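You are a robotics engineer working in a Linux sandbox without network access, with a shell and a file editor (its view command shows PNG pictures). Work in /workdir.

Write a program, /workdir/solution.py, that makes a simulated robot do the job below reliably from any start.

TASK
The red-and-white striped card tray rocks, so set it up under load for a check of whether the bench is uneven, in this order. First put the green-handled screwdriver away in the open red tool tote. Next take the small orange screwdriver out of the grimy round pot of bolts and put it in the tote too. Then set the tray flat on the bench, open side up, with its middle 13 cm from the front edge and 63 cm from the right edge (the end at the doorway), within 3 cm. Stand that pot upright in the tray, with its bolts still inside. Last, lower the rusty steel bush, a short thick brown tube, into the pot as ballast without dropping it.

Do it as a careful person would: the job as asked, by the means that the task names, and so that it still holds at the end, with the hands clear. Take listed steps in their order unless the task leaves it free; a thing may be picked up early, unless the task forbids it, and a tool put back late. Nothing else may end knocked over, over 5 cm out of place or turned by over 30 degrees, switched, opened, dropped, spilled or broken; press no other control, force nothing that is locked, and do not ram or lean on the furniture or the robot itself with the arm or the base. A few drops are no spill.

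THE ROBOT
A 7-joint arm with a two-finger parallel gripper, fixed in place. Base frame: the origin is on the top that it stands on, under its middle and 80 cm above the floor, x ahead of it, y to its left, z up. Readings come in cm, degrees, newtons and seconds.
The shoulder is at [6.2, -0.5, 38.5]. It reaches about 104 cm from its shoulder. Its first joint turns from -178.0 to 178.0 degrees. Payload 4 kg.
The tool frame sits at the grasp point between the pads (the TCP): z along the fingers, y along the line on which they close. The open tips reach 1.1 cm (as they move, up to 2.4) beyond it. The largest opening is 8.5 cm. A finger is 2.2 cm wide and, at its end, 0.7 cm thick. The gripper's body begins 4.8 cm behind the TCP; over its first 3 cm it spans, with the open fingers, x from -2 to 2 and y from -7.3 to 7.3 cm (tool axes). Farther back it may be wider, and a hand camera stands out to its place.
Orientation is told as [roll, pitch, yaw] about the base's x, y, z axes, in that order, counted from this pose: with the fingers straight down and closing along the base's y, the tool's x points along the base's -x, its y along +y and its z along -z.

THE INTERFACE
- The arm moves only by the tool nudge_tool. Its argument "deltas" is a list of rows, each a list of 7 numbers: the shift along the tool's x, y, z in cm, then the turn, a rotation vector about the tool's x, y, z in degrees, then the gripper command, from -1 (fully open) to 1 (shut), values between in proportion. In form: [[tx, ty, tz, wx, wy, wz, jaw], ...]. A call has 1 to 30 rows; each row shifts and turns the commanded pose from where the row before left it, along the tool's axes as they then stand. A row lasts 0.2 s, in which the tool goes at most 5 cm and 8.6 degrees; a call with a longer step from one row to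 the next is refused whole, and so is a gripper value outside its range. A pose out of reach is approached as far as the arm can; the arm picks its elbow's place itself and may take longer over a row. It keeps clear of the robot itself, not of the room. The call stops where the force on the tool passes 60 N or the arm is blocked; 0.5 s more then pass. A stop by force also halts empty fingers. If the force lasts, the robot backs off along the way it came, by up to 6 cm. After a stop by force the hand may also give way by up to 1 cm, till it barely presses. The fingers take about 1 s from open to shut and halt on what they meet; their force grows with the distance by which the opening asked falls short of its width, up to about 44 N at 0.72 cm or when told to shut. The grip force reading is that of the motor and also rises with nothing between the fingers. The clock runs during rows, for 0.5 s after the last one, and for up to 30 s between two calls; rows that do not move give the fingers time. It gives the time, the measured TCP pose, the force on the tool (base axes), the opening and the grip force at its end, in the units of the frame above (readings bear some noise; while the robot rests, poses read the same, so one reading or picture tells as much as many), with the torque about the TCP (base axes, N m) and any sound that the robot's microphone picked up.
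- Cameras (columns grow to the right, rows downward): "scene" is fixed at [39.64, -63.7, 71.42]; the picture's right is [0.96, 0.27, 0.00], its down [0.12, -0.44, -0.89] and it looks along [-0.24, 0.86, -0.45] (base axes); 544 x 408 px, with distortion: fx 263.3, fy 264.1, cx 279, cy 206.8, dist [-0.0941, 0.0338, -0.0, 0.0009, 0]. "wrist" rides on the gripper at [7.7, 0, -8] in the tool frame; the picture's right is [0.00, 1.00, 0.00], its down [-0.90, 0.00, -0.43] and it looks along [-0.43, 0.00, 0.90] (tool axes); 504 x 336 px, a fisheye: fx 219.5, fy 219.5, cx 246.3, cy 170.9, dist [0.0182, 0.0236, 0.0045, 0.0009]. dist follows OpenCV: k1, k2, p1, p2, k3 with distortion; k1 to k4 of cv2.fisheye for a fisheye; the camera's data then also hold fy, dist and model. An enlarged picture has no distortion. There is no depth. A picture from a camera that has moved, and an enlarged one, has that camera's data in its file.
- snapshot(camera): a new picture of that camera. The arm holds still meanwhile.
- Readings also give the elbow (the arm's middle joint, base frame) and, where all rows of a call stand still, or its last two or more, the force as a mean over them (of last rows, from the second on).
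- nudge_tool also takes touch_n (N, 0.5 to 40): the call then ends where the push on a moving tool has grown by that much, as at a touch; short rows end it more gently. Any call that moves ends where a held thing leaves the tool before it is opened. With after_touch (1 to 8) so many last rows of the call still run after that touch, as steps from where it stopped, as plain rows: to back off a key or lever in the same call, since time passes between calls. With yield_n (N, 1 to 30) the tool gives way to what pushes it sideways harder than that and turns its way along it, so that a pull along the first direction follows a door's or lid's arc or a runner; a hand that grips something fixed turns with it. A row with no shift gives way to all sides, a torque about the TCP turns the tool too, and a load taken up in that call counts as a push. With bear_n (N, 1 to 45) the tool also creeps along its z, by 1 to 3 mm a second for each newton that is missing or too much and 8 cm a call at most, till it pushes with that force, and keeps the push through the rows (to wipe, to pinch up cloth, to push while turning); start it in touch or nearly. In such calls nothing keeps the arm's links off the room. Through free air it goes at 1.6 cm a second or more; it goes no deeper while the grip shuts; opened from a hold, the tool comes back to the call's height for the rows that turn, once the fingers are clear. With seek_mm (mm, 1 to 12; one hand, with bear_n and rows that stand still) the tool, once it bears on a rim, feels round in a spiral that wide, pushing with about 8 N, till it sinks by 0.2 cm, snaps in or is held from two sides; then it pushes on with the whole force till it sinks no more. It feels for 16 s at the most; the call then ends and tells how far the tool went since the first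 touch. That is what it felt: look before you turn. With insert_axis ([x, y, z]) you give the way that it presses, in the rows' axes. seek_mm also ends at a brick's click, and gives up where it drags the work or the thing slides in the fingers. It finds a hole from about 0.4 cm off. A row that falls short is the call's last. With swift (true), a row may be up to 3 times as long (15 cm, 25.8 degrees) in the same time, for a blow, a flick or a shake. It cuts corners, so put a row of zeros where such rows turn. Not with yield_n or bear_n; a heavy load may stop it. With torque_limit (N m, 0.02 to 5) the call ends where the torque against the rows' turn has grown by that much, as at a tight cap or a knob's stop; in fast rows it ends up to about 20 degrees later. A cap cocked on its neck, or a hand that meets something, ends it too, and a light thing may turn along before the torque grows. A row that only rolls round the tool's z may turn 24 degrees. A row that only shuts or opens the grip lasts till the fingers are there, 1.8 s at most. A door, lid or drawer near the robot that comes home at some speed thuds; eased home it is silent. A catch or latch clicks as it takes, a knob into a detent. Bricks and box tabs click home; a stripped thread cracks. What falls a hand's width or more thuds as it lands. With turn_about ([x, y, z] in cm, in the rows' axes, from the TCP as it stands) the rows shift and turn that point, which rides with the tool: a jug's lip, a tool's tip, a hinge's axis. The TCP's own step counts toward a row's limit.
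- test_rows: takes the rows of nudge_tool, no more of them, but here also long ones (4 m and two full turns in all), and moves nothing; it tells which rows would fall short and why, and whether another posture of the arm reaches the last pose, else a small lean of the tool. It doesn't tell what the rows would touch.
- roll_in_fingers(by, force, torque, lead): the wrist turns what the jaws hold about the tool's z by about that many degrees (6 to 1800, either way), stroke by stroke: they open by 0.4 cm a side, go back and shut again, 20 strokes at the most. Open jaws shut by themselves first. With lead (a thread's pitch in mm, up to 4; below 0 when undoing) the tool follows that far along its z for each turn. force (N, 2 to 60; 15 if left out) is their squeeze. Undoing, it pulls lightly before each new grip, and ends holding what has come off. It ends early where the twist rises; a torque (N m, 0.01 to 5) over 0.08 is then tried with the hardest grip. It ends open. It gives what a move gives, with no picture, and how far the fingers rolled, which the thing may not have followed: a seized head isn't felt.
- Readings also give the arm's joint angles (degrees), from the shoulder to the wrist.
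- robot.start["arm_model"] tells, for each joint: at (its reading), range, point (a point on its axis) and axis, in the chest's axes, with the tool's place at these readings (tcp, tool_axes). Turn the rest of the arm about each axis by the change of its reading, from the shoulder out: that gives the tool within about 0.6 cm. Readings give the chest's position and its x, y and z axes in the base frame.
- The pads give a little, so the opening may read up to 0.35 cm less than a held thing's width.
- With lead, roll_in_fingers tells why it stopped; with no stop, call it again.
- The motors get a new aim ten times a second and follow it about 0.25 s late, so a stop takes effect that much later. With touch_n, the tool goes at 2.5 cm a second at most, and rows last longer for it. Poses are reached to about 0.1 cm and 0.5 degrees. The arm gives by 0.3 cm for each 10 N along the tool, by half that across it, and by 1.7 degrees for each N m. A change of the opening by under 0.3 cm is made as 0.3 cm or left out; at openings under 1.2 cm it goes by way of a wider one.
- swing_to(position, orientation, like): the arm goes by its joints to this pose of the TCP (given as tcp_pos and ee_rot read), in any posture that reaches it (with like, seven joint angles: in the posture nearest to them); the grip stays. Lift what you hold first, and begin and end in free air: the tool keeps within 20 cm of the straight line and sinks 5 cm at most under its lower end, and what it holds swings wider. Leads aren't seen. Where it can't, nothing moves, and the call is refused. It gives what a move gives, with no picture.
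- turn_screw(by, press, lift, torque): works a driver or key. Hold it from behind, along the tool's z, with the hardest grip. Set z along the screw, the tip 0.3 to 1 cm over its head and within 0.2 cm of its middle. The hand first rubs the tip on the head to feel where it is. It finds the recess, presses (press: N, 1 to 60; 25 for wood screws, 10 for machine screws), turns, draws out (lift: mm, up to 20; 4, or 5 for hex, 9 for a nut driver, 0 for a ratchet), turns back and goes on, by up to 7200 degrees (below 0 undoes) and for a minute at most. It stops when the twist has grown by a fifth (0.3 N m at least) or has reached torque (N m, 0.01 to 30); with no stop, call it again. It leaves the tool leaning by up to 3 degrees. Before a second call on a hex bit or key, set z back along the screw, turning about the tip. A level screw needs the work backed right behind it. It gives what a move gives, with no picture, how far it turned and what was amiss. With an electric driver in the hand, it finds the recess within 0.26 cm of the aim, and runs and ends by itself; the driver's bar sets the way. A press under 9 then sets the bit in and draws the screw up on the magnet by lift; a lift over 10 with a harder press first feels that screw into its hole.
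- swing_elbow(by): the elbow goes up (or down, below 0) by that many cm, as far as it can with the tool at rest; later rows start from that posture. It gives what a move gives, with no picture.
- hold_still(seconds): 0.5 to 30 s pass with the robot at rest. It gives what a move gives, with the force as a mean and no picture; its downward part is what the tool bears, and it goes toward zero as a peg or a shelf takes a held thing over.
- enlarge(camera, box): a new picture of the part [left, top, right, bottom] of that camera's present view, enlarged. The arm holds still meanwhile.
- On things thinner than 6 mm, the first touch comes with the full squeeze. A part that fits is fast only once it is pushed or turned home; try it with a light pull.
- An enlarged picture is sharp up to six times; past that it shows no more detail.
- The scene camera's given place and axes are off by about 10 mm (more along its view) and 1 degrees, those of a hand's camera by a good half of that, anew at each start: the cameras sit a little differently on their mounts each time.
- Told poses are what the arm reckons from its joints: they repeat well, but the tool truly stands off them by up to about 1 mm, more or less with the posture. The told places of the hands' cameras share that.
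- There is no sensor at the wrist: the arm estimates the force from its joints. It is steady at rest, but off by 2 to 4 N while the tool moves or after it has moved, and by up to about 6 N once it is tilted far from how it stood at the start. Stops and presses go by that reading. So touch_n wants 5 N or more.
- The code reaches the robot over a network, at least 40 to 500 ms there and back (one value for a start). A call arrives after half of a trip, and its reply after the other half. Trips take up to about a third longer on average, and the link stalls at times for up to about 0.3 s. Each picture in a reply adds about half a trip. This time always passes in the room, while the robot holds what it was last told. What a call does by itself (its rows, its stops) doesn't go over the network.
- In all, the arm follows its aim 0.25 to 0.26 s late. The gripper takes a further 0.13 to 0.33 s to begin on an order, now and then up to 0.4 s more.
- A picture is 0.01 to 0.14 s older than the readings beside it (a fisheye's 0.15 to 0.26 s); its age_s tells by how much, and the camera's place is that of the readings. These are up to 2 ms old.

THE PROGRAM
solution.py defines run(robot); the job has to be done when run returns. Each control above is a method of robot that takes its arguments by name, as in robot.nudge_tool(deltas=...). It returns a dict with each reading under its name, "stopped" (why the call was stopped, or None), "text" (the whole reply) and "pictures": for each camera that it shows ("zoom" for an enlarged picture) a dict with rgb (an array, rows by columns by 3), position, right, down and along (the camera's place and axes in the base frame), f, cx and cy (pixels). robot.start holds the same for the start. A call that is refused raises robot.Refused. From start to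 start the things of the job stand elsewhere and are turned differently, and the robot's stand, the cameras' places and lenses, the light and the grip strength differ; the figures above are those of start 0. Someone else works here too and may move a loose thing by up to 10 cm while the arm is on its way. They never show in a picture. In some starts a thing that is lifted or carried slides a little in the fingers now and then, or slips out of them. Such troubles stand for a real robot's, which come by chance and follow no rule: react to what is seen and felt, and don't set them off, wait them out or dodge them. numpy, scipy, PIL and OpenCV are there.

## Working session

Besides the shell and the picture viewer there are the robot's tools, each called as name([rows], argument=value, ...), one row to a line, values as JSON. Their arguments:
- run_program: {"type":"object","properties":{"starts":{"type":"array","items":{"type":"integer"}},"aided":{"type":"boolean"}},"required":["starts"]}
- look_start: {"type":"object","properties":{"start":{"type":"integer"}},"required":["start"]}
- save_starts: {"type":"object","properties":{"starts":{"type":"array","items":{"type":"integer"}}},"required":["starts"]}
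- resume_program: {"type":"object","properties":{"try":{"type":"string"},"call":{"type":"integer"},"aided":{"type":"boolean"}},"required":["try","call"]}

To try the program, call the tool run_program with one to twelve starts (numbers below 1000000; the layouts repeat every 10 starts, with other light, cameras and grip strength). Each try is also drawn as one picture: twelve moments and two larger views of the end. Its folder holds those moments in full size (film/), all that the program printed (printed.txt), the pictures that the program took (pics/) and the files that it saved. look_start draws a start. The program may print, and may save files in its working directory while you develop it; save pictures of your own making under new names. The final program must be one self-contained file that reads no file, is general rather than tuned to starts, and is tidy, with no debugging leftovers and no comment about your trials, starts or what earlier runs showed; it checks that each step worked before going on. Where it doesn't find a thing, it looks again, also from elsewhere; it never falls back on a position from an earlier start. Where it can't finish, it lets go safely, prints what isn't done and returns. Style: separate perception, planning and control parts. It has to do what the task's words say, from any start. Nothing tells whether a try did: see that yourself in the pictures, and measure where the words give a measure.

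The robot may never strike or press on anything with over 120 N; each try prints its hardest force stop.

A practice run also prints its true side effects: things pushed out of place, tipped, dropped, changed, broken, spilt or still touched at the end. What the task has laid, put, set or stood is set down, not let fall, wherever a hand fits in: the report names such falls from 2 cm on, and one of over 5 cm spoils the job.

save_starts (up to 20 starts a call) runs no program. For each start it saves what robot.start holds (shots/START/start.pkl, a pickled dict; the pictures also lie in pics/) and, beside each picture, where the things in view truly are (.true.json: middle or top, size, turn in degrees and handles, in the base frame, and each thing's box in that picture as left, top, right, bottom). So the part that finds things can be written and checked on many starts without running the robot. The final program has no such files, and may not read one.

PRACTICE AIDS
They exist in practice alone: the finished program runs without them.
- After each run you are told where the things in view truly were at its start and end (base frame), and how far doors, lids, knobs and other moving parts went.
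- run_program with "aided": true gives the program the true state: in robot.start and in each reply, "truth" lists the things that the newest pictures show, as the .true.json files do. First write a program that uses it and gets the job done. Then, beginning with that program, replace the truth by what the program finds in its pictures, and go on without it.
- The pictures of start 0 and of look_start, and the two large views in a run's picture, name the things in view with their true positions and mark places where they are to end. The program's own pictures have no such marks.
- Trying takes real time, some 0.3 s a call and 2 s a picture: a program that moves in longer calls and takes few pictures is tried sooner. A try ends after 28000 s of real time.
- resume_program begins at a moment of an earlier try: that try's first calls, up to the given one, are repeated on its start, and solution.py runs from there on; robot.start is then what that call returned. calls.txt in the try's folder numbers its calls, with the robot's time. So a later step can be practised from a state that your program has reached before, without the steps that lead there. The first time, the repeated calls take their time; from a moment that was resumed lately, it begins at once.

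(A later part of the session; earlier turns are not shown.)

```bash
cd /workdir && cat src/3_planning.py src/4_control.py
```

```text
# =====================================================================================
# PLANNING: poses in, tool poses and paths out
# =====================================================================================

class Setback(Exception):
    """Something went wrong that a fresh look and another attempt may mend."""


@dataclass
class Grasp:
    tool: np.ndarray
    width: float  # of what comes between the pads
    opening: float  # on the way in
    cost: float

    @property
    def play(self):
        """By how much the fingers open to let go."""
        return 1.5 if self.width < 1.0 else 1.0

    def fits(self, opening):
        """Whether fingers that have shut to this opening hold what they were meant to."""
        return 0.4 * self.width < opening < self.width + 0.7


def rod_grasps(pose, width, slants):
    """Grasps across a round thing that lies or leans, with the fingers slanted towards its tip."""
    way = axes_of(pose)[:, 2]
    down = unit(way * way[2] - UP)
    for slant, roll, bite in itertools.product(slants, (0, -12, 12, -25, 25), (1.2, 1.0, 0.8, 0.6, 0.4, 0.2)):
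        below = turn(way, roll) @ down
        axes = turn(np.cross(below, way), slant) @ np.column_stack([-way, np.cross(way, below), below])
        cost = abs(slant - slants[0]) / 8 + abs(roll) / 12 + 2 * (1.2 - bite)
        yield Grasp(backed_off(frame(pose[:3], axes), Hand.tip(width) - bite), width, width + 1.8, cost)


def wall_grasps(pose, point, outward, cost):
    """Both ways to pinch an upright wall, with the fingertips at a point in the thing's own frame."""
    for side in (-90, 90):
        tips = frame_of(pose) @ frame(point, fingers_down(outward + side))
        yield Grasp(backed_off(tips, Hand.tip(0.0)), 0.3, 2.4, cost)


def tray_grasps(pose):
    for outward, along in itertools.product((0, 90, 180, 270), (0.0, -2.5, 2.5)):
        point = heading(outward) * np.r_[Tray.FOOT, 0] + along * heading(outward + 90) + 0.75 * UP
        yield from wall_grasps(pose, point, outward, abs(along) / 2 + (3.0 if outward % 180 == 0 else 0.0))


def pot_grasps(pose):
    for outward in np.arange(0.0, 360.0, 15.0):
        yield from wall_grasps(pose, Pot.RADIUS * heading(outward) + (Pot.HEIGHT - 3.0) * UP, outward, 0.0)


def bush_grasps(pose):
    width = 2 * BUSH.radius
    if tilt_of(pose) > 45:
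        for end in (pose, pose + 180 * np.eye(6)[YAW]):
            yield from rod_grasps(end, width, (0,))
        return
    for side in np.arange(0.0, 360.0, 15.0):
        tips = frame_of(pose) @ frame(0.5 * UP, fingers_down(side))
        yield Grasp(backed_off(tips, Hand.tip(width)), width, width + 2.2, 0.0)


def grasps_of(shape, pose):
    if shape in SCREWDRIVERS:
        return list(rod_grasps(pose, 2 * shape.radius, (32, 26, 20, 14)))
    return list({TRAY: tray_grasps, POT: pot_grasps, BUSH: bush_grasps}[shape](pose))


def resting(shape, at, spot):
    """A thing's frame, turned as little as can be, when it rests level on a spot."""
    level = UP if at[2, 2] > 0.7 else unit(at[:3, 2] * (1, 1, 0))
    at = frame(spot, aligning(at[:3, 2], level) @ at[:3, :3])
    return shifted(at, (spot[2] - carried(at, shape.surface())[:, 2].min()) * UP)


class World:
    """What is known of the room."""

    def __init__(self):
        self.bench = None
        self.poses = {STAND: np.zeros(6)}

    def set_bench(self, bench):
        self.bench = bench
        self.poses[FLAT_CLUTTER] = self.poses[TALL_CLUTTER] = np.r_[bench.corner, bench.azimuth, 0, 0]

    def inside(self, thing, holder):
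        return thing in self.poses and holder in self.poses and holder.holds(self.poses[holder], self.poses[thing])

    def gap(self, frames, points, ignore=()):
        """For each frame, how near the points that ride with it come to anything on the bench."""
        points = carried(frames, points)
        gaps = np.full(points.shape[:-2], 10.0)
        for shape, pose in self.poses.items():
            if shape not in ignore:
                gaps = np.minimum(gaps, shape.distance(to_local(pose, points)).min(axis=-1))
        return gaps


class Planner:
    APPROACH = 9.0  # a grasp is approached along the fingers from this far

    # Tool poses, in the tote's frame, that thread the hand in between a wall and the carrying bar.
    TOTE_ENTRY = np.array([(-5.0, -8.6, 17.5, -142, 19, -156), (-6.5, -7.4, 14.7, -145, 21, -168),
                           (-8.5, -5.0, 11.8, -114, 38, -160), (-5.0, -4.6, 3.9, -105, 21, -155)])

    def __init__(self, kinematics, world):
        self.kinematics, self.world = kinematics, world
        self.failed = []  # tool poses of grasps that came to nothing

    # ---- the empty hand

    def route(self, start, goal):
        """Waypoints that take the empty hand to a pose, over whatever is in the way."""
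        middle = between(start, goal, [0.5])[0]
        spins = self.kinematics.spin(np.array([start, middle, goal]))
        if abs(wrap(spins[1] - spins[::2].mean())) > 90:
            middle[:3, :3] = middle[:3, :3] @ turn(UP, 180)  # the short way round would cross the wrist's stop
        for height in (0, 18, 24, 30, 36):
            path = [start] + [shifted(f, max(height - f[2, 3], 0) * UP) for f in (start, middle, goal)] + [goal]
            if self.world.gap(sampled(path[1:-1], 10)[1:-1], Hand.points(Hand.MAX_OPENING)).min() > 2.0:
                break
        return path[1:]

    def viewpoint(self, target, distance, slant, spin):
        """A tool pose, with the wrist wound up by about spin, at which the camera looks down on a target.

        slant is the camera's offset from the target for each unit of height; it gives way to the arm's reach.
        """
        tools, costs = [], []
        for inward in np.arange(-0.96, 1.3, 0.12):
            sight = -unit(UP + slant - inward * heading(azimuth_of(target)))
            axes = np.array([aligning(down @ Hand.SIGHT, sight) @ down for down in map(fingers_down, range(0, 360, 10))])
            for farther in (0, 5, 10):
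                tools.extend(frame(target - (distance + farther) * sight - axes @ Hand.CAMERA, axes))
                costs.extend([500 * abs(inward) + 15 * farther] * len(axes))
        tools = np.array(tools)
        costs = np.array(costs) + np.abs(self.kinematics.spin(tools) - spin)
        costs += 25 * np.maximum(20 - self.kinematics.joints(tools)[0][:, 5], 0)  # a straight wrist tends to flip
        order = np.argsort(costs)
        for tool in tools[order[self.kinematics.comfort(tools)[order] > 5]]:
            if self.world.gap(tool, Hand.points(Hand.MAX_OPENING)) > 3.0:
                return tool
        raise Setback("there is no place to look from")

    def strain(self, tool, opening, ignore=()):
        """A cost for having the hand come to a pose along its fingers; infinite where it can't."""
        line = between(tool, backed_off(tool, self.APPROACH), [0.0, 0.15, 0.3, 0.6, 1.0])
        comfort = self.kinematics.comfort(line).min()
        if comfort < -15 or carried(tool, Hand.points(opening))[:, 2].min() < 0.15:
            return np.inf
        gap = self.world.gap(line, Hand.points(opening), ignore).min()
        return np.inf if gap < 0.25 else 2 * max(1.5 - gap, 0) + max(10 - comfort, 0) / 5

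    def grasp(self, shape, onward=lambda grasp: (0.0, None)):
        """The best grasp of a thing, and what goes with it: onward gives a further cost and its plan."""
        pose, best = self.world.poses[shape], (np.inf, None, None)
        ignore = (FLAT_CLUTTER,) if self.world.bench.measure(pose[:3])[1] > 22 else ()
        for grasp in sorted(grasps_of(shape, pose), key=lambda g: g.cost):
            cost = grasp.cost + self.strain(grasp.tool, grasp.opening, ignore) if grasp.cost < best[0] else np.inf
            if cost < best[0]:
                cost += sum(2.0 for tool in self.failed if np.less(separation(tool, grasp.tool), (1.5, 8.0)).all())
                further, plan = onward(grasp)
                best = min(best, (cost + further, grasp, plan), key=lambda option: option[0])
        if best[1] is None:
            raise Setback(f"there is no room to grasp the {shape.name}")
        return best[1:]

    # ---- moving a thing across the bench

    def transfer(self, shape, spots, turns):
        """A grasp, and the frame in which the thing is to rest: on the first spot that will do, turned by one of the turns."""
        for spot in spots:
            with contextlib.suppress(Setback):
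                return self.transfer_to(shape, spot, turns)
        raise Setback(f"there is no room to move the {shape.name}")

    def transfer_to(self, shape, spot, turns):
        start = frame_of(self.world.poses[shape])
        goals = [resting(shape, frame(spot, turn(UP, angle) @ start[:3, :3]), spot) for angle in turns]

        def onward(grasp):
            best = (np.inf, None)
            for angle, goal in zip(turns, goals):
                tool, cost = goal @ np.linalg.inv(start) @ grasp.tool, abs(angle) / 30
                if cost < best[0] and abs(self.kinematics.spin(tool) - self.kinematics.spin(grasp.tool)) < 180:
                    cost += self.strain(tool, grasp.width + grasp.play, (shape,))
                    best = min(best, (cost, goal), key=lambda option: option[0])
            return best
        return self.grasp(shape, onward)

    def carry(self, shape, in_hand, start, goal, room):
        """Level legs that keep a held thing low, with so much room under it, and end above the goal."""
        distance, angle = separation(start, goal)
        line = between(start, goal, np.linspace(0, 1, 2 + int(distance + angle / 8)))
        load, hand = carried(in_hand, shape.surface()), Hand.points(3.0)
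        undersides = carried(line, load)[..., 2].min(axis=1)
        height, needed, ignore = max(room, undersides[0]), [], (shape, STAND)
        for tool, underside in zip(line, undersides):
            while height < 30:
                lifted = shifted(tool, (height - underside) * UP)
                if (self.world.gap(shifted(lifted, (0.3 - room) * UP), load, ignore) > 0.3
                        and self.world.gap(lifted, hand, ignore) > 0.25):
                    break
                height += 0.3
            needed.append(height)
        legs, first = [], 0
        while first < len(line) - 1:
            height = max(needed[first:first + (4 if first == 0 else 12)])
            last = len(line) - 1 if height == needed[-1] else np.searchsorted(needed, height, "right") - 3
            legs.append([shifted(line[i], (height - undersides[i]) * UP) for i in (first, (first + last) // 2, last)])
            first = last
        return legs

    def tray_entry(self, seated, tool):
        """The pot only just fits: frames that dip one edge into the tray, draw it to the wall and level it there."""
        side = heading(self.world.poses[TRAY][YAW] + 90)
        side *= 1 if side @ (seated - tool)[:3, 3] > 0 else -1  # away from the hand, the way that the pot sags
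        pivot = np.r_[seated[:2, 3], Tray.HEIGHT] + POT.radius * side
        lean, level = turn(np.cross(UP, side), 10), shifted(seated, 0.8 * UP)
        dipped = frame(pivot - lean @ pivot, lean) @ level
        return [shifted(dipped, 2.0 * UP - 1.2 * side), shifted(dipped, -1.2 * side),
                *(shifted(at, 0.7 * side) for at in (dipped, level, seated))]

    def bush_spots(self, bolts):
        """Spots on the pot's floor, those with the least of the bolts on them first.

        Near the wall, a bush that rests unevenly on a bolt can only lean a little.
        """
        spots = to_base(self.world.poses[POT], np.vstack([ring(r, Pot.FLOOR, 24) for r in (1.4, 1.0)] + [Pot.FLOOR * UP]))
        points = np.reshape([to_base(bolt, BOLT.surface()) for bolt in bolts], (-1, 3))
        overlaps = BUSH.radius + 0.5 - np.linalg.norm(spots[:, None, :2] - points[:, :2], axis=2)
        return spots[np.argsort(np.maximum(overlaps, 0).sum(axis=1), kind="stable")]

    def tray_goal(self, target):
        """Where near the target the tray has the most room, and the things that are in its way there."""
        start, square = self.world.poses[TRAY], self.world.bench.azimuth + 90
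        square = start[YAW] + wrap(square - start[YAW], 180)
        movable = [shape for shape in (BUSH, POT) if not self.world.inside(shape, TRAY)]

        def in_the_way(goal):
            sweep = [pose_of(f) for f in between(frame_of(start), frame_of(goal), np.linspace(0, 1, 12))]
            gaps = {s: [Tray.outside(to_local(p, to_base(self.world.poses[s], s.surface()))).min() for p in sweep]
                    for s in movable}
            return [s for s, gap in gaps.items() if min(gap) < min(1.0, gap[0] - 0.1) or gap[-1] < 1.4]

        offsets = [np.zeros(3)] + [r * heading(a) for r in (0.4, 0.8) for a in range(0, 360, 45)]
        goals = [np.r_[target + offset, square, 0, 0] for offset in offsets]
        return min(((goal, in_the_way(goal)) for goal in goals), key=lambda g: (POT in g[1], BUSH in g[1]))

    def parking_spots(self, shape, tray_goal):
        """Free spots on the front strip that the tray and the pot won't pass over, the nearest first."""
        world, radius = self.world, shape.radius if tilt_of(self.world.poses[shape]) < 45 else shape.reach
        from_right, from_front = np.meshgrid(np.arange(5.0, 100.0), np.arange(radius + 2.5, 23.0 - radius))
        spots = world.bench.point(from_right.ravel(), from_front.ravel())
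        gaps = world.gap(frame(spots, np.eye(3)), np.outer([1.0, 2.0, 5.0], UP), (shape, FLAT_CLUTTER))
        for tray in between(frame_of(world.poses[TRAY]), frame_of(tray_goal), np.linspace(0, 1, 12)):
            gaps = np.minimum(gaps, Tray.outside(to_local(pose_of(tray), spots)))
        if shape is BUSH and POT in world.poses:
            way = np.linspace(world.poses[POT][:3], tray_goal[:3], 12)
            gaps = np.minimum(gaps, np.linalg.norm(spots[:, None] - way, axis=2).min(axis=1) - Pot.RADIUS)
        gaps -= radius
        costs = np.linalg.norm(spots - world.poses[shape][:3], axis=1) + 8 * np.maximum(3.5 - gaps, 0)
        return peaks(spots[gaps > 1.5], -costs[gaps > 1.5], 5, 3.0)

    # ---- the way into the tote

    def tote_path(self, shape, in_hand, opening, waypoints):
        """Bend a way into the tote till hand and screwdriver have room. Gives its cost, the room and the path."""
        tote = frame_of(self.world.poses[TOTE])
        inside = World()
        inside.poses = {s: p for s, p in self.world.poses.items() if s in (TOTE, GREEN, ORANGE) and s is not shape}
        hand, load = Hand.points(opening), carried(in_hand, shape.surface())
        hand, load = thinned(hand[hand[:, 2] > -20], 0.9), thinned(load, 0.7)
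        ends = carried(in_hand, np.outer([shape.sections[0][0], shape.sections[-1][1]], UP))

        def path_of(changes):
            changes = changes.reshape(-1, 6)
            path = tote @ waypoints @ frame(changes[:, :3], Rotation.from_rotvec(changes[:, 3:] / 10).as_matrix())
            return [shifted(path[0], 10 * UP), *path]

        def shortfall(tools, points, margin):
            points = carried(tools, points)
            gaps = np.min([s.distance(to_local(p, points)) for s, p in inside.poses.items()], axis=0)
            return np.sqrt((np.maximum(margin - gaps, 0) ** 4).sum(axis=1) + 1e-9)

        def residuals(changes):
            tools = sampled(path_of(changes), 6)
            hand_low, load_low = (carried(tools, points)[..., 2].min(axis=1) - Tote.FLOOR for points in (hand, load))
            across = to_local(self.world.poses[TOTE], tools[:, :3, 3])[:, 1]
            drops = carried(tools[-1], ends)[:, 2] - Tote.FLOOR - (shape.radius, shape.sections[-1][2])
            return np.concatenate([
                shortfall(tools, hand, 1.3), shortfall(tools, load, 0.9), 5 * np.maximum(0.3 - hand_low, 0),
                5 * np.maximum(-load_low, 0), [5 * load_low[-1]], np.maximum(drops - 1.2, 0),
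                np.maximum(np.abs(across) - Tote.WIDE + 1.0, 0), np.maximum(-self.kinematics.comfort(tools), 0) / 5,
                0.03 * changes])

        fit = least_squares(residuals, np.zeros(6 * len(waypoints)), max_nfev=25, ftol=0.01)
        path = path_of(fit.x)
        return fit.cost, inside.gap(sampled(path, 12), Hand.points(opening)).min(), path

    def tote_entry(self, shape, in_hand, opening, start):
        """The way into the tote, by the side that the screwdriver is turned to if there is room."""
        tote, options = frame_of(self.world.poses[TOTE]), []
        for side, along in itertools.product((1, -1), (0.0, -3.0, -6.0, 3.0)):
            poses = self.TOTE_ENTRY * (1, side, 1, side, 1, side) + along * np.eye(6)[X]
            waypoints = frame(poses[:, :3], axes_of(poses))
            rod = carried(in_hand, shape.surface())
            crowding = max(2.5 - self.world.gap(tote @ waypoints[-1], rod, (TOTE, shape)), 0)
            options.append((separation(start, tote @ waypoints[0])[1] / 30 + abs(along) / 10 + crowding, waypoints))
        plans = []
        for _, waypoints in sorted(options, key=lambda option: option[0]):
            plans.append(self.tote_path(shape, in_hand, opening, waypoints))
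            if plans[-1][0] < 1.0:
                break
        plans = [plan for plan in plans if plan[0] < 6.0 and plan[1] > 0.45]
        if not plans:
            raise Setback(f"the {shape.name} won't go into the tote as it is held")
        return min(plans, key=lambda plan: plan[0])[2]


# =====================================================================================
# CONTROL: the only part that talks to the robot
# =====================================================================================

class Arm:
    LEVEL = np.diag([-1.0, 1.0, -1.0])  # the tool's axes at a told orientation of zero
    BRISK, STEADY, SLOW, CREEP = 4.5, 2.2, 0.5, 0.15  # paces, in cm for each row

    def __init__(self, robot):
        self.robot, self.reply, self.jaw = robot, robot.start, -1.0

    @property
    def tool(self):
        axes = Rotation.from_euler("xyz", self.reply["ee_rot"], degrees=True).as_matrix() @ self.LEVEL
        return frame(np.array(self.reply["tcp_pos"], float), axes)

    @property
    def opening(self):
        return max(float(self.reply["gripper_width"]), 0.0)

    @property
    def wrist_is_flipped(self):
        return abs(self.reply["joint angles"][4]) > 110

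    def call(self, control, **arguments):
        try:
            return getattr(self.robot, control)(**arguments)
        except self.robot.Refused as refusal:
            raise Setback(f"{control} was refused ({refusal})") from refusal

    def rows(self, path, pace):
        """Rows that follow a path; at the faster paces they ease out of each waypoint and into the next."""
        frames, eased = [self.tool], pace > self.SLOW
        for waypoint in path:
            distance, angle = separation(frames[-1], waypoint)
            steps = max(distance / pace, angle / min(8.0, 4.5 * pace))
            if steps > 0.01:
                fractions = np.linspace(0, 1, 1 + int(np.ceil(steps * (1.5 if eased else 1.0))))[1:]
                frames.extend(between(frames[-1], waypoint, fractions ** 2 * (3 - 2 * fractions) if eased else fractions))
        steps = [np.linalg.inv(a) @ b for a, b in zip(frames, frames[1:])]
        return [[*map(float, step[:3, 3]), *map(float, Rotation.from_matrix(step[:3, :3]).as_rotvec(degrees=True)), self.jaw]
                for step in steps]

    def feel_along(self, path, pace, touch=None):
        """Follow a path till it ends or the robot stops; tells whether it was followed to its end."""
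        rows, options = self.rows(path, pace), {"touch_n": touch} if touch else {}
        for first in range(0, len(rows), 30):
            self.reply = self.call("nudge_tool", deltas=rows[first:first + 30], **options)
            if self.reply["stopped"]:
                return False
        distance, angle = separation(self.tool, path[-1])
        return distance < 0.6 and angle < 3.0

    def follow(self, path, pace, touch=None):
        if not self.feel_along(path, pace, touch):
            raise Setback(f"the arm stopped on its way ({self.reply['stopped'] or 'out of reach'})")

    def swing(self, tool, joints):
        """Go by the joints, in free air, to a pose in the posture nearest to the given one."""
        told = Rotation.from_matrix(tool[:3, :3] @ self.LEVEL).as_euler("xyz", degrees=True)
        self.reply = self.call("swing_to", position=tool[:3, 3].tolist(), orientation=told.tolist(), like=joints.tolist())

    def right_elbow(self):
        """Bring the elbow back up where it has drifted to a side; that is defined once the upper arm leans."""
        lean, drift = self.reply["joint angles"][1:3]
        if lean > 15 and 22 < abs(drift) < 90:
            with contextlib.suppress(Setback):
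                self.reply = self.call("swing_elbow", by=25.0)

    def set_opening(self, opening):
        self.jaw = float(np.clip(1 - 2 * opening / Hand.MAX_OPENING, -1, 1))
        self.reply = self.call("nudge_tool", deltas=[[0.0] * 6 + [self.jaw]] * 2)

    def settle(self):
        self.reply = self.call("hold_still", seconds=0.5)


class Camera:
    """The hand's camera."""

    def __init__(self, arm):
        self.arm, self.mount, self.gains = arm, np.zeros(6), np.ones(3)
        lens = arm.reply["pictures"]["wrist"]
        self.focal, self.centre, self.size = lens["f"], np.array([lens["cx"], lens["cy"]]), np.array(lens["rgb"].shape[1::-1])
        told = frame(np.array(lens["position"]), np.column_stack([lens["right"], lens["down"], lens["along"]]))
        self.on_tool = np.linalg.inv(arm.tool) @ told

    def box_round(self, points):
        """The square of the fisheye picture that holds these points, as far as they are in it."""
        local = carried(np.linalg.inv(self.arm.tool @ self.on_tool), points)
        off_axis = np.arctan2(np.hypot(local[:, 0], local[:, 1]), local[:, 2])
        pixels = np.clip(self.centre + self.focal * np.minimum(off_axis, 0.9)[:, None] * unit(local[:, :2]), 0, self.size)
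        half = np.clip(np.ptp(pixels, axis=0).max() / 2 + 6, 42, self.size.min() / 2)
        middle = np.clip((pixels.min(axis=0) + pixels.max(axis=0)) / 2, half, self.size - half)
        return [int(v) for v in (*(middle - half), *(middle + half))]

    def shoot(self, points):
        """A view of some points from where the hand is."""
        self.arm.settle()
        picture = self.arm.call("enlarge", camera="wrist", box=self.box_round(points))["pictures"]["zoom"]
        return View(picture, self.arm.tool, self.arm.opening, self.mount, self.gains)
```

```bash
cd /workdir && cat src/5_job.py
```

```text
# =====================================================================================
# THE JOB: look, plan, act and check, step by step
# =====================================================================================

class Scout:
    """Takes the camera about and keeps what is known of the room up to date."""
    NUDGE = 13.0  # how far from its last place a thing is looked for first

    def __init__(self, arm, planner):
        self.arm, self.planner, self.world, self.camera = arm, planner, planner.world, Camera(arm)

    def travel(self, tool):
        self.arm.follow(self.planner.route(self.arm.tool, tool), Arm.BRISK)
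        self.arm.right_elbow()

    def look(self, target, span, distance, slants, spin=None):
        """Views of a round patch of the bench, one at each slant."""
        views = []
        for slant in slants:
            wound = np.clip(self.planner.kinematics.spin(self.arm.tool), -90, 90) if spin is None else spin
            self.travel(self.planner.viewpoint(target, distance, slant, wound))
            views.append(self.camera.shoot(target + ring(span, 0, 12)))
        return views

    def swing_out(self, azimuth):
        """Bring the arm, in its usual posture, high over the bench with the camera facing away from the robot."""
        tool = frame(60 * heading(azimuth) + 45 * UP, turn(heading(azimuth - 90), 25) @ fingers_down(azimuth))
        self.arm.swing(tool, self.planner.kinematics.joints(tool)[0])

    def unflip_wrist(self):
        if self.arm.wrist_is_flipped:
            azimuth = azimuth_of(self.arm.tool[:3, 3])
            self.travel(frame(55 * heading(azimuth) + 42 * UP, self.arm.tool[:3, :3]))
            self.swing_out(azimuth)

    def spot_tote(self):
        """Swing the camera about till a large red thing shows."""
        azimuths = list(wrap(azimuth_of(self.arm.tool[:3, 3]) + np.array([0, 50, -50, 100, -100])))
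        for _ in range(7):
            azimuth = azimuths.pop(0) if azimuths else 0.0
            self.swing_out(azimuth)
            view = self.camera.shoot(65 * heading(azimuth) + ring(55, 0, 12))
            middle, area = red_patch(view)
            if area > 400 and abs(wrap(azimuth_of(middle) - azimuth)) < 20:
                return view, middle * (1, 1, 0)
            if area > 100:
                azimuths.insert(0, azimuth_of(middle))
        raise Setback("the tool tote is nowhere in sight")

    def survey(self):
        """Calibrate the camera, and find the tote, the bench's edges and the things on the bench."""
        first, rough = self.spot_tote()
        along, across = heading(azimuth_of(rough)), heading(azimuth_of(rough) + 90)
        strip = self.look(50 * along, 30, 46, [-0.25 * across], 100)
        strip += self.look(44 * along, 30, 48, [0.1 * along], 0)
        strip += self.look(50 * along, 30, 46, [0.25 * across], -100)
        views = [first, *strip]
        for side in (1, -1):
            views += self.look(rough, 32, 52, [0.3 * side * across - 0.45 * along], -50 * side)
        self.camera.mount, agreeing = calibrate_mount(views)
        if agreeing < 100 or not self.note(TOTE, views, rough, 18):
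            raise Setback("the tool tote can't be made out")
        bench, score = find_bench(views, self.world.poses[TOTE])
        if score < 0.42:
            raise Setback("the bench's edges can't be made out")
        self.world.set_bench(bench)
        self.camera.gains = colour_balance(strip, bench)
        for view in strip:
            view.set_gains(self.camera.gains)
        for shape in (TRAY, POT, BUSH, GREEN, ORANGE):
            self.note(shape, strip, 48 * along, 36)

    def note(self, shape, views, centre, radius):
        """Take down a thing's pose if the views show it near a place. Tells whether they do."""
        sighting = find(shape, views, centre, radius)
        if sighting is None and shape is BUSH and POT in self.world.poses:
            sighting = find_bush_in_pot(views, self.world.poses[POT])
        if sighting is not None:
            self.world.poses[shape] = sighting.pose
        return sighting is not None

    def close_look(self, shape, pose):
        """Two views of a thing from either side of it."""
        tote = self.world.poses[TOTE]
        if shape is not TOTE and Tote.holds(tote, pose):
            side = np.sign(to_local(tote, pose[:3])[1]) * heading(tote[YAW] + 90)
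            return self.look(pose[:3], 13, 34, [out * side - 0.4 * heading(tote[YAW]) for out in (0.02, 0.45)])
        slant = 0.36 * heading(self.world.bench.azimuth if shape in (POT, BUSH) else pose[YAW] + 90)
        slant *= np.sign(slant @ (self.arm.tool[:3, 3] - pose[:3])) or 1
        middle = to_base(pose, 4 * UP) if shape is GREEN else pose[:3]
        span, distance = {TOTE: (32, 52), TRAY: (14, 28), GREEN: (14, 28)}.get(shape, (10, 28))
        return self.look(middle, span, distance, [slant, -slant])

    def inspect(self, shape):
        """Look closely for a thing at its last place, and again if it isn't quite there. Gives the views, or None."""
        for _ in range(3):
            expected = self.world.poses[shape]
            views = self.close_look(shape, expected)
            if not self.note(shape, views, expected[:3], self.NUDGE):
                return None
            if np.linalg.norm(self.world.poses[shape][:3] - expected[:3]) < 3.5:
                break
        return views

    def search(self, shape, spot):
        """Look widely for a thing round a spot, then closely. Gives the close views, or None."""
        slant = 0.3 * heading(self.world.bench.azimuth + 90)
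        found = self.note(shape, self.look(spot, 24, 42, [slant, -slant]), spot, 24)
        return self.inspect(shape) if found else None

    def seek(self, shape):
        """Close views of a thing that is near its last place, or None."""
        last = self.world.poses.get(shape)
        return None if last is None else self.inspect(shape) or self.search(shape, last[:3] * (1, 1, 0))

    def locate(self, shape):
        """Close views of a thing, wherever along the bench it is."""
        views = self.seek(shape)
        for front, right in itertools.product((12.0, 35.0), (62.0, 40.0, 84.0, 20.0)):
            views = views or self.search(shape, self.world.bench.point(right, front))
        if views is None:
            raise Setback(f"the {shape.name} can't be found")
        return views

    def refresh(self, shapes):
        """Find each of some things afresh, in the views of the one before where these show it."""
        views = None
        for shape in shapes:
            last = self.world.poses.get(shape)
            if views is None or last is None or not self.note(shape, views, last[:3], 2.0):
                views = self.locate(shape)

    def keep_track(self, views):
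        """Follow the things that some views show to be gone from their places."""
        for shape in (TRAY, POT, BUSH):
            if shape in self.world.poses:
                there = assess(shape, views, frame_of(self.world.poses[shape]))
                if there.seen > 0.5 and there.edges < 0.45:
                    self.note(shape, views, there.pose[:3], self.NUDGE)

    def glance(self, shape, behind=None):
        """Find a thing again from where the hand is, leaving out what is hidden. Tells how far it has moved."""
        pose = self.world.poses[shape]
        outline = ring(shape.reach + 3, 0, 12) if shape in (TOTE, TRAY) else 1.3 * shape.surface()
        view = self.camera.shoot(to_base(pose, outline))
        if behind is not None:
            view.hide_behind(behind)
        sighting = find_again(shape, view, pose, self.NUDGE if shape in (TOTE, TRAY) else 3.0)
        if not (sighting.score > 0.5 if shape in SCREWDRIVERS else convincing(shape, sighting)):
            raise Setback(f"the {shape.name} isn't where it was")
        self.world.poses[shape] = sighting.pose
        return np.linalg.norm(sighting.pose[:3] - pose[:3])

    def in_hand(self, shape, expected):
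        """How the held thing sits in the hand."""
        tool = self.arm.tool
        view = self.camera.shoot(carried(tool @ expected, 1.2 * shape.surface()))
        sighting = find_in_hand(shape, view, tool, expected, self.arm.opening)
        return np.linalg.inv(tool) @ sighting.at if convincing(shape, sighting) else expected


class Handler:
    """Picks things up, carries them and sets them down, checking as it goes. Goals are frames of the thing."""

    def __init__(self, scout):
        self.scout, self.arm, self.planner, self.world = scout, scout.arm, scout.planner, scout.world
        self.held = self.grasp = self.origin = self.in_hand = None
        self.way_out = []  # tool poses that lead back to free air

    @property
    def at(self):
        return self.arm.tool @ self.in_hand

    def tool_for(self, at):
        return at @ np.linalg.inv(self.in_hand)

    def thread(self, path, touch):
        """Feel the way through a tight place, and remember the way back."""
        for waypoint in path:
            self.way_out.append(self.arm.tool)
            self.arm.follow([waypoint], Arm.SLOW, touch)

    def withdraw(self):
        while self.way_out:
            self.arm.follow(self.way_out[-1:], Arm.SLOW, touch=15)
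            self.way_out.pop()

    def take_hold(self, shape, grasp):
        self.grasp, self.in_hand = grasp, np.linalg.inv(grasp.tool) @ frame_of(self.world.poses[shape])
        self.scout.travel(backed_off(grasp.tool, Planner.APPROACH))
        self.arm.set_opening(grasp.opening)
        self.thread([backed_off(grasp.tool, 4.5)], touch=10)
        if self.scout.glance(shape) > 0.7:
            raise Setback(f"the {shape.name} has been moved")
        self.origin = frame_of(self.world.poses[shape])
        self.thread([self.tool_for(self.origin)], touch=10)
        self.arm.set_opening(0.0)
        if not grasp.fits(self.arm.opening):
            self.arm.set_opening(max(grasp.opening, self.arm.opening + 1.0))
            raise Setback(f"the fingers missed the {shape.name}")
        self.held, self.way_out = shape, []

    def pick_up(self, shape, grasp):
        self.take_hold(shape, grasp)
        self.arm.follow([shifted(self.arm.tool, 1.2 * UP)], Arm.SLOW)

    def check_grip(self):
        """Make sure that the thing is still in the fingers; if not, it is to be looked for below them."""
        self.arm.settle()
        if not self.grasp.fits(self.arm.opening):
            shape, self.held = self.held, None
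            self.world.poses[shape] = pose_of(resting(shape, self.at, self.at[:3, 3] * (1, 1, 0)))
            raise Setback(f"the {shape.name} slipped out of the fingers")

    def has_slid(self):
        """Check the hold, and tell whether it has changed. A screwdriver is seen end on, so its grip alone tells."""
        self.check_grip()
        if self.held in SCREWDRIVERS:
            return False
        before, self.in_hand = self.in_hand, self.scout.in_hand(self.held, self.in_hand)
        return np.greater(separation(before, self.in_hand), (0.6, 6.0)).any()

    def carry(self, goal):
        """Bring the held thing to above a goal, planning anew whenever it has slid in the fingers."""
        room = 4.0 if self.held in SCREWDRIVERS else 1.2
        for _ in range(6):
            for rise, *leg in self.planner.carry(self.held, self.in_hand, self.arm.tool, self.tool_for(goal), room):
                self.arm.follow([rise], Arm.STEADY)
                if self.has_slid():
                    break
                for waypoint in leg:
                    self.arm.follow([waypoint], Arm.STEADY)
                    self.arm.right_elbow()
            else:
                if not self.has_slid():
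                    return
        raise Setback(f"the {self.held.name} keeps sliding in the fingers")

    def glance(self, shape):
        return self.scout.glance(shape, carried(self.at, self.held.surface()))

    def lower(self, goal, creep):
        """Go down to a goal, creeping over the last of the way, till the thing rests. Tells how far short that is."""
        tool = self.tool_for(goal)
        self.way_out.append(self.arm.tool)
        if (self.arm.tool - tool)[2, 3] > creep:
            self.arm.feel_along([shifted(tool, creep * UP)], Arm.SLOW, touch=10)
        for _ in range(2):  # a touch that comes early is tried a second time
            self.arm.feel_along([shifted(tool, -0.5 * UP)], Arm.CREEP, touch=6)
            if (self.arm.tool - tool)[2, 3] < 0.5:
                break
        self.check_grip()
        return (self.arm.tool - tool)[2, 3]

    def let_go(self, straight_back=True):
        self.world.poses[self.held], opening = pose_of(self.at), self.arm.opening + self.grasp.play
        self.held = self.grasp = None
        if straight_back:
            self.way_out = [backed_off(self.arm.tool, Planner.APPROACH)]
        self.arm.set_opening(opening)
        self.withdraw()
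        self.arm.set_opening(Hand.MAX_OPENING)

    def set_down(self, goal, creep=0.8, allowed=0.8):
        """Set the thing down from above its goal, unless it meets something by more than is allowed too early."""
        self.arm.follow([self.tool_for(shifted(goal, (self.at - goal)[2, 3] * UP))], Arm.SLOW)
        if self.lower(goal, creep) > allowed:
            raise Setback(f"something is in the way of the {self.held.name}")
        self.let_go()

    def recover(self):
        """Get the hand back into free air, open, with what it held set down where it came from."""
        if self.grasp is not None:
            self.planner.failed.append(self.grasp.tool)
        for last_resort in (False, False, True):
            with contextlib.suppress(Setback):
                if self.held is not None:
                    self.check_grip()
                if last_resort and self.held is not None:
                    self.origin = resting(self.held, self.at, self.at[:3, 3] * (1, 1, 0))
                else:
                    self.withdraw()
                    if self.held is not None:
                        self.carry(self.origin)
                if self.held is not None:
                    self.set_down(self.origin, allowed=np.inf)
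                self.grasp = None
                return self.arm.set_opening(Hand.MAX_OPENING)


class Job:
    TRAY_FROM_RIGHT, TRAY_FROM_FRONT = 63.0, 13.0
    TURNS = (0, -30, 30, -60, 60, -90, 90)  # by which a round thing may be turned on its way
    STEPS = ("green screwdriver in the tote", "orange screwdriver in the tote", "tray at its place",
             "pot upright in the tray", "bush in the pot")
    MOVES, SETBACKS = 30, 6  # the most moves in all, and the most setbacks in a row

    def __init__(self, robot):
        self.world = World()
        self.planner = Planner(Kinematics(robot.start), self.world)
        self.scout = Scout(Arm(robot), self.planner)
        self.hand = Handler(self.scout)
        self.done = 0  # how many of the steps have been seen to be done
        self.laid_in_tote = set()

    # ---- what is to be so

    @property
    def target(self):
        return self.world.bench.point(self.TRAY_FROM_RIGHT, self.TRAY_FROM_FRONT)

    def is_put_away(self, shape):
        """Look for a screwdriver. One that was felt to reach the tote's floor may be hidden under the bar."""
        views = self.scout.seek(shape) if shape in self.laid_in_tote else self.scout.locate(shape)
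        if views is None:
            return True
        self.scout.keep_track(views)
        return self.world.inside(shape, TOTE)

    def tray_is_set(self):
        return np.linalg.norm(self.world.poses[TRAY][:3] - self.target) < 2.2

    def pot_is_seated(self):
        pot = self.world.poses[POT]
        return self.world.inside(POT, TRAY) and pot[Z] < Tray.FLOOR + 0.5 and tilt_of(pot) < 4.0

    # ---- the moves

    def put_away(self, shape):
        hand = self.hand
        self.laid_in_tote.discard(shape)
        hand.grasp = grasp = self.planner.grasp(shape)[0]
        in_hand = np.linalg.inv(grasp.tool) @ frame_of(self.world.poses[shape])
        path = self.planner.tote_entry(shape, in_hand, grasp.width + grasp.play, grasp.tool)
        hand.pick_up(shape, grasp)
        hand.carry(path[1] @ in_hand)
        for _ in range(3):
            if hand.glance(TOTE) < 0.5:
                break
            path = self.planner.tote_entry(shape, in_hand, grasp.width + grasp.play, path[0])
            hand.carry(path[1] @ in_hand)
        hand.way_out = [path[0]]
        hand.thread([*path[1:-1], between(path[-2], path[-1], [0.8])[0]], touch=12)
        if hand.lower(path[-1] @ in_hand, np.inf) > 2.0:
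            raise Setback(f"the {shape.name} didn't reach the tote's floor")
        self.laid_in_tote.add(shape)
        hand.let_go(straight_back=False)

    def move(self, shape, spots, turns):
        grasp, goal = self.planner.transfer(shape, spots, turns)
        self.hand.pick_up(shape, grasp)
        self.hand.carry(goal)
        self.hand.set_down(goal)

    def park(self, shape, tray_goal):
        """Set a thing aside that is in the tray's way."""
        self.move(shape, self.planner.parking_spots(shape, tray_goal), self.TURNS)

    def set_tray(self):
        goal, in_the_way = self.planner.tray_goal(self.target)
        if in_the_way:
            self.park(in_the_way[0], goal)
        elif self.world.inside(POT, TRAY) or self.world.inside(BUSH, TRAY):
            self.slide_tray(frame_of(goal))
        else:
            self.move(TRAY, [goal[:3]], [goal[YAW] - self.world.poses[TRAY][YAW]])

    def slide_tray(self, goal):
        """A tray with a load in it is too heavy to lift by a wall, so it is drawn along the bench."""
        hand, load = self.hand, [shape for shape in (POT, BUSH) if self.world.inside(shape, TRAY)]
        hand.take_hold(TRAY, self.planner.grasp(TRAY)[0])
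        hand.arm.feel_along([shifted(hand.tool_for(goal), 0.1 * UP)], Arm.SLOW, touch=30)
        for shape in load:
            self.world.poses[shape] = pose_of(hand.at @ np.linalg.inv(hand.origin) @ frame_of(self.world.poses[shape]))
        hand.let_go()

    def stand_pot(self):
        hand = self.hand
        if self.world.inside(BUSH, TRAY) and not self.world.inside(BUSH, POT):
            return self.park(BUSH, self.world.poses[TRAY])
        grasp, goal = self.planner.transfer(POT, [self.world.poses[TRAY][:3] + Tray.FLOOR * UP], self.TURNS)
        hand.pick_up(POT, grasp)
        hand.carry(goal)
        if hand.glance(TRAY) > 2.0 or not self.tray_is_set():
            raise Setback("the card tray has been moved")
        goal[:2, 3] = self.world.poses[TRAY][:2]
        *entry, seated = self.planner.tray_entry(goal, hand.arm.tool)
        hand.thread([hand.tool_for(at) for at in entry], touch=10)
        if hand.lower(seated, np.inf) > 0.7:
            raise Setback("the pot didn't reach the tray's floor")
        hand.let_go()

    def lower_bush(self):
        hand = self.hand
        views = self.scout.locate(POT)
        pot = self.world.poses[POT]
        grasp, goal = self.planner.transfer(BUSH, self.planner.bush_spots(find_bolts(views, pot))[::2], self.TURNS)
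        hand.pick_up(BUSH, grasp)
        hand.carry(goal)
        if hand.glance(POT) > 1.0:
            raise Setback("the pot has been moved")
        goal[:2, 3] += (self.world.poses[POT] - pot)[:2]
        hand.set_down(goal, creep=2.6, allowed=3.5)  # it comes to rest on the bolts

    # ---- the order of things

    def next_move(self, look_for_tote):
        """Look at what matters now, and give the move that comes next; None when all is done."""
        if self.world.bench is None:
            return self.scout.survey
        with contextlib.suppress(Setback):
            self.scout.unflip_wrist()
        for shape in SCREWDRIVERS[self.done:]:
            if look_for_tote:
                self.scout.locate(TOTE)
            if not self.is_put_away(shape):
                return functools.partial(self.put_away, shape)
            self.done, look_for_tote = self.done + 1, False
        self.done = len(SCREWDRIVERS)
        self.scout.refresh((TRAY, POT, BUSH))
        for is_done, move in ((self.tray_is_set(), self.set_tray), (self.pot_is_seated(), self.stand_pot),
                              (self.world.inside(BUSH, POT), self.lower_bush)):
            if not is_done:
                return move
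            self.done += 1
        return None

    def do(self):
        """Work till all steps are done or there is no way on. Gives the steps that are left."""
        setbacks = 0
        for _ in range(self.MOVES):
            try:
                move = self.next_move(look_for_tote=setbacks > 0)
                if move is None:
                    break
                move()
                setbacks = 0
            except Setback as setback:
                print(f"Setback: {setback}")
                self.hand.recover()
                setbacks += 1
                if setbacks == self.SETBACKS:
                    break
        return self.STEPS[self.done:]


def run(robot):
    left = Job(robot).do()
    print("Not done: " + "; ".join(left) if left else "The job is done.")
```

```bash
cd /workdir && awk 'length > 120 {print FILENAME": "FNR": "length}' src/*.py; cat dev/tail.py | head -120; cat dev/build.sh dev/brief.sh
```

```text
src/1_geometry.py: 181: 122
src/1_geometry.py: 188: 137
src/1_geometry.py: 406: 125
src/1_geometry.py: 411: 122
src/1_geometry.py: 413: 123
src/2_perception.py: 196: 128
src/2_perception.py: 248: 126
src/2_perception.py: 252: 130
src/2_perception.py: 365: 121
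src/2_perception.py: 476: 122
src/2_perception.py: 484: 123
src/3_planning.py: 136: 121
src/3_planning.py: 175: 127
src/3_planning.py: 233: 122
src/4_control.py: 39: 122
src/4_control.py: 41: 125
src/4_control.py: 61: 122
src/4_control.py: 84: 126
src/4_control.py: 92: 122


# ---------------- development logging
import pickle as _pk, time as _tm, traceback as _tb
np.set_printoptions(suppress=True, precision=2, linewidth=220)
_LOG = open("log.txt", "w"); _VIEWS = []; _ST = {"truth": {}, "n": 0, "t0": _tm.time()}
_NAMES = {"green screwdriver": GREEN, "small orange screwdriver": ORANGE, "striped card tray": TRAY, "grimy bolt pot": POT, "rusty steel bush": BUSH, "open red tool tote": TOTE}
def _log(*a):
    print(*a, file=_LOG, flush=True)
def _centre(shape, pose):
    off = {GREEN: 5.45, ORANGE: 2.6, TRAY: 1.05, POT: 3.3, BUSH: 0, TOTE: 9}[shape]
    return to_base(pose, (0, 0, off))
def _s(shape, s):
    if s is None: return "None"
    t = _ST["truth"].get(shape)
    e = "" if t is None else f" ERR {_centre(shape, s.pose) - t['centre']} tyaw {t['yaw']} ttilt {t['tilt']}/{tilt_of(s.pose):.0f}"
    return f"{s.pose} e{s.edges:.2f} c{s.colour:.2f} s{s.seen:.2f}{e}"
class _Proxy:
    def __init__(s, r): s._r = r; s.start = r.start; s.Refused = r.Refused
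    def __getattr__(s, name):
        f = getattr(s._r, name)
        def call(**k):
            try: r = f(**k)
            except s.Refused as e:
                _log("   REFUSED", name, e); raise
            _ST["n"] += 1
            for t in r.get("truth") or []:
                if t["name"] in _NAMES and "centre" in t:
                    sh = _NAMES[t["name"]]; o = _ST["truth"].get(sh); H = _ST.get("hand")
                    if H is not None and H.held is sh:
                        ax = Rotation.from_euler("xyz", r["ee_rot"], degrees=True).as_matrix() @ Arm.LEVEL if "ee_rot" in r else None
                        if ax is not None:
                            rel = (np.array(t["centre"]) - r["tcp_pos"]) @ ax
                            if _ST.get("rel") is None or np.abs(rel - _ST["rel"]).max() > 0.3:
                                _log(f"      truth in hand {rel} at {t['centre']} tilt {t['tilt']}"); _ST["rel"] = rel
                    elif o and (np.abs(np.subtract(o["centre"], t["centre"])).max() > 0.25 or abs(o["tilt"] - t["tilt"]) > 1):
                        _log(f"      truth {t['name']}: {o['centre']} -> {t['centre']} yaw {t['yaw']} tilt {t['tilt']}")
                    _ST["truth"][_NAMES[t["name"]]] = t
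            if name == "enlarge":
                _ST["last_truth"] = r.get("truth")
            elif name != "hold_still":
                _log(f"   #{_ST['n']} {name[:5]} {len(k.get('deltas', []))} {k.get('touch_n', '')} t{r['time']} p{r['tcp_pos']} r{r['ee_rot']} F{r['force']} w{r['gripper_width']}/{r['gripper_force']} q {[round(q) for q in r['joint angles'][1:]]}", (r["stopped"] or "")[:40], r.get("sound") or r.get("sounds") or "")
                if r["stopped"] and "as much as was asked" not in r["stopped"]: _log("      TEXT", r["stopped"])
            return r
        return call
_View = View
class View(_View):
    def __init__(s, picture, tool, opening, mount, gains):
        super().__init__(picture, tool, opening, mount, gains)
        s.id = len(_VIEWS)
        _VIEWS.append(dict(picture=picture, tool=tool, opening=opening, mount=mount, gains=gains, truth=_ST.get("last_truth"), call=_ST["n"]))
def _wrap_find(name):
    f = globals()[name]
    def g(*a, **k):
        t = _tm.process_time(); r = f(*a, **k)
        shape = a[0] if not isinstance(a[0], list) else {"find_tote": TOTE, "find_tray": TRAY, "find_pot": POT}.get(name, BUSH)
        views = a[0] if isinstance(a[0], list) else a[1] if isinstance(a[1], list) else [a[1]]
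        _log(f" {name} {shape.name} v{[v.id for v in views]} {_s(shape, r)} {_tm.process_time() - t:.1f}s")
        return r
    globals()[name] = g
for _n in [n for n in list(globals()) if n.startswith("find_") and n not in ("find_bench", "find_border", "find_bolts")]: _wrap_find(_n)
def _wrap_method(cls, name, result=True):
    f = getattr(cls, name)
    def fmt(x):
        if hasattr(x, "name"): return x.name
        if isinstance(x, Grasp): return f"Grasp({pose_of(x.tool)[:3]} z{x.tool[:3,2]} x{x.tool[:3,0]} c{x.cost:.1f})"
        if isinstance(x, np.ndarray): return f"F({x[:3,3]} z{x[:3,2]})" if x.shape == (4, 4) else str(x) if x.size < 8 else "arr"
        if isinstance(x, (tuple, list)): return "(" + ", ".join(map(fmt, x)) + ")"
        if isinstance(x, float): return f"{x:.2f}"
        return str(x)[:60]
    def g(s, *a, **k):
        t = _tm.process_time()
        if not result and name not in ("withdraw", "check_grip", "thread"): _log(f"{name.upper()} {fmt(a)}")
        try: r = f(s, *a, **k)
        except Setback as e:
            if not getattr(e, "logged", 0): _log(f"!! SETBACK in {name}: {e}"); e.logged = 1
            raise
        if result: _log(f" {name} {fmt(a[:1])} -> {fmt(r)} {_tm.process_time() - t:.1f}s")
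        return r
    setattr(cls, name, g)
for _c, _ns, _r in ((Job, "put_away park set_tray stand_pot lower_bush slide_tray", False), (Handler, "take_hold set_down let_go recover thread withdraw carry check_grip", False), (Handler, "lower", True),
                    (Scout, "locate survey search swing_out", False), (Scout, "in_hand glance", True), (Planner, "transfer tray_goal parking_spots tote_path", True)):
    for _n in _ns.split():
        if hasattr(_c, _n): _wrap_method(_c, _n, _r)
_fb, _cb = find_bench, colour_balance
def find_bench(*a):
    r = _fb(*a); _log(" bench", r); return r
def colour_balance(*a):
    r = _cb(*a); _log(" gains", r); return r
_convincing = convincing
def convincing(shape, s, *a, **k):
    r = _convincing(shape, s, *a, **k)
    import sys
    who = sys._getframe(1).f_code.co_name
    if False: _log(f"  conv[{who}] {shape.name} {r} {_s(shape, s)}")
    return r
_hi = Handler.__init__
def _hinit(s, *a): _hi(s, *a); _ST["hand"] = s
Handler.__init__ = _hinit
_run = run
def run(robot):
    try: _run(_Proxy(robot))
    except Exception:
        _log(_tb.format_exc()); print(_tb.format_exc()[-600:])
    finally:
        _log("real", round(_tm.time() - _ST["t0"]), "cpu", round(_tm.process_time()))
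        _pk.dump(_VIEWS, open("views.pkl", "wb"))
#!/bin/bash
cd /workdir
cat src/[1-5]_*.py > solution.py
if [ "$1" != final ]; then cat dev/tail.py >> solution.py; fi
if [ -n "$2" ]; then cat $2 >> solution.py; fi
python3 -m py_compile solution.py && wc -l solution.py
#!/bin/bash
# notable lines of runs
for r in "$@"; do for d in /workdir/runs/$r*; do echo "=== $(basename $d) $(tail -1 $d/log.txt)"
python3 - $d/log.txt <<'P'
import sys,re
for l in open(sys.argv[1]):
    l=l.rstrip(); show=False
    if 'SETBACK' in l or 'REFUSED' in l or 'TEXT' in l or 'Traceback' in l or l.startswith(('SEARCH','SLIDE','PARK (pot')): show=True
    m=re.match(r' glance \(.*\) -> ([\d.]+)',l)
    if m and float(m.group(1))>0.4: show=True
    m=re.match(r' lower .* -> (-?[\d.]+)',l)
    if m and float(m.group(1))>0.4: show=True
    m=re.match(r' find_(again|in_hand) .* e([-\d.]+) c([\d.]+)',l)
    if m and (float(m.group(2))<0.55 or float(m.group(3))<0.45): show=True
    m=re.match(r' +truth (.*): (\[.*\]) -> (\[.*\])',l)
    if m and (max(abs(a-b) for a,b in zip(eval(m.group(2)),eval(m.group(3))))>0.7 or 'bush' in l): show=True
    m=re.match(r' +#\d+ .* q (\[.*\])',l)
    if m:
        q=eval(m.group(1)); fl=abs(q[3])>110
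        if fl!=globals().get('was',False): show=True
        was=fl
    if show: print(l[:170])
P
done; done
```

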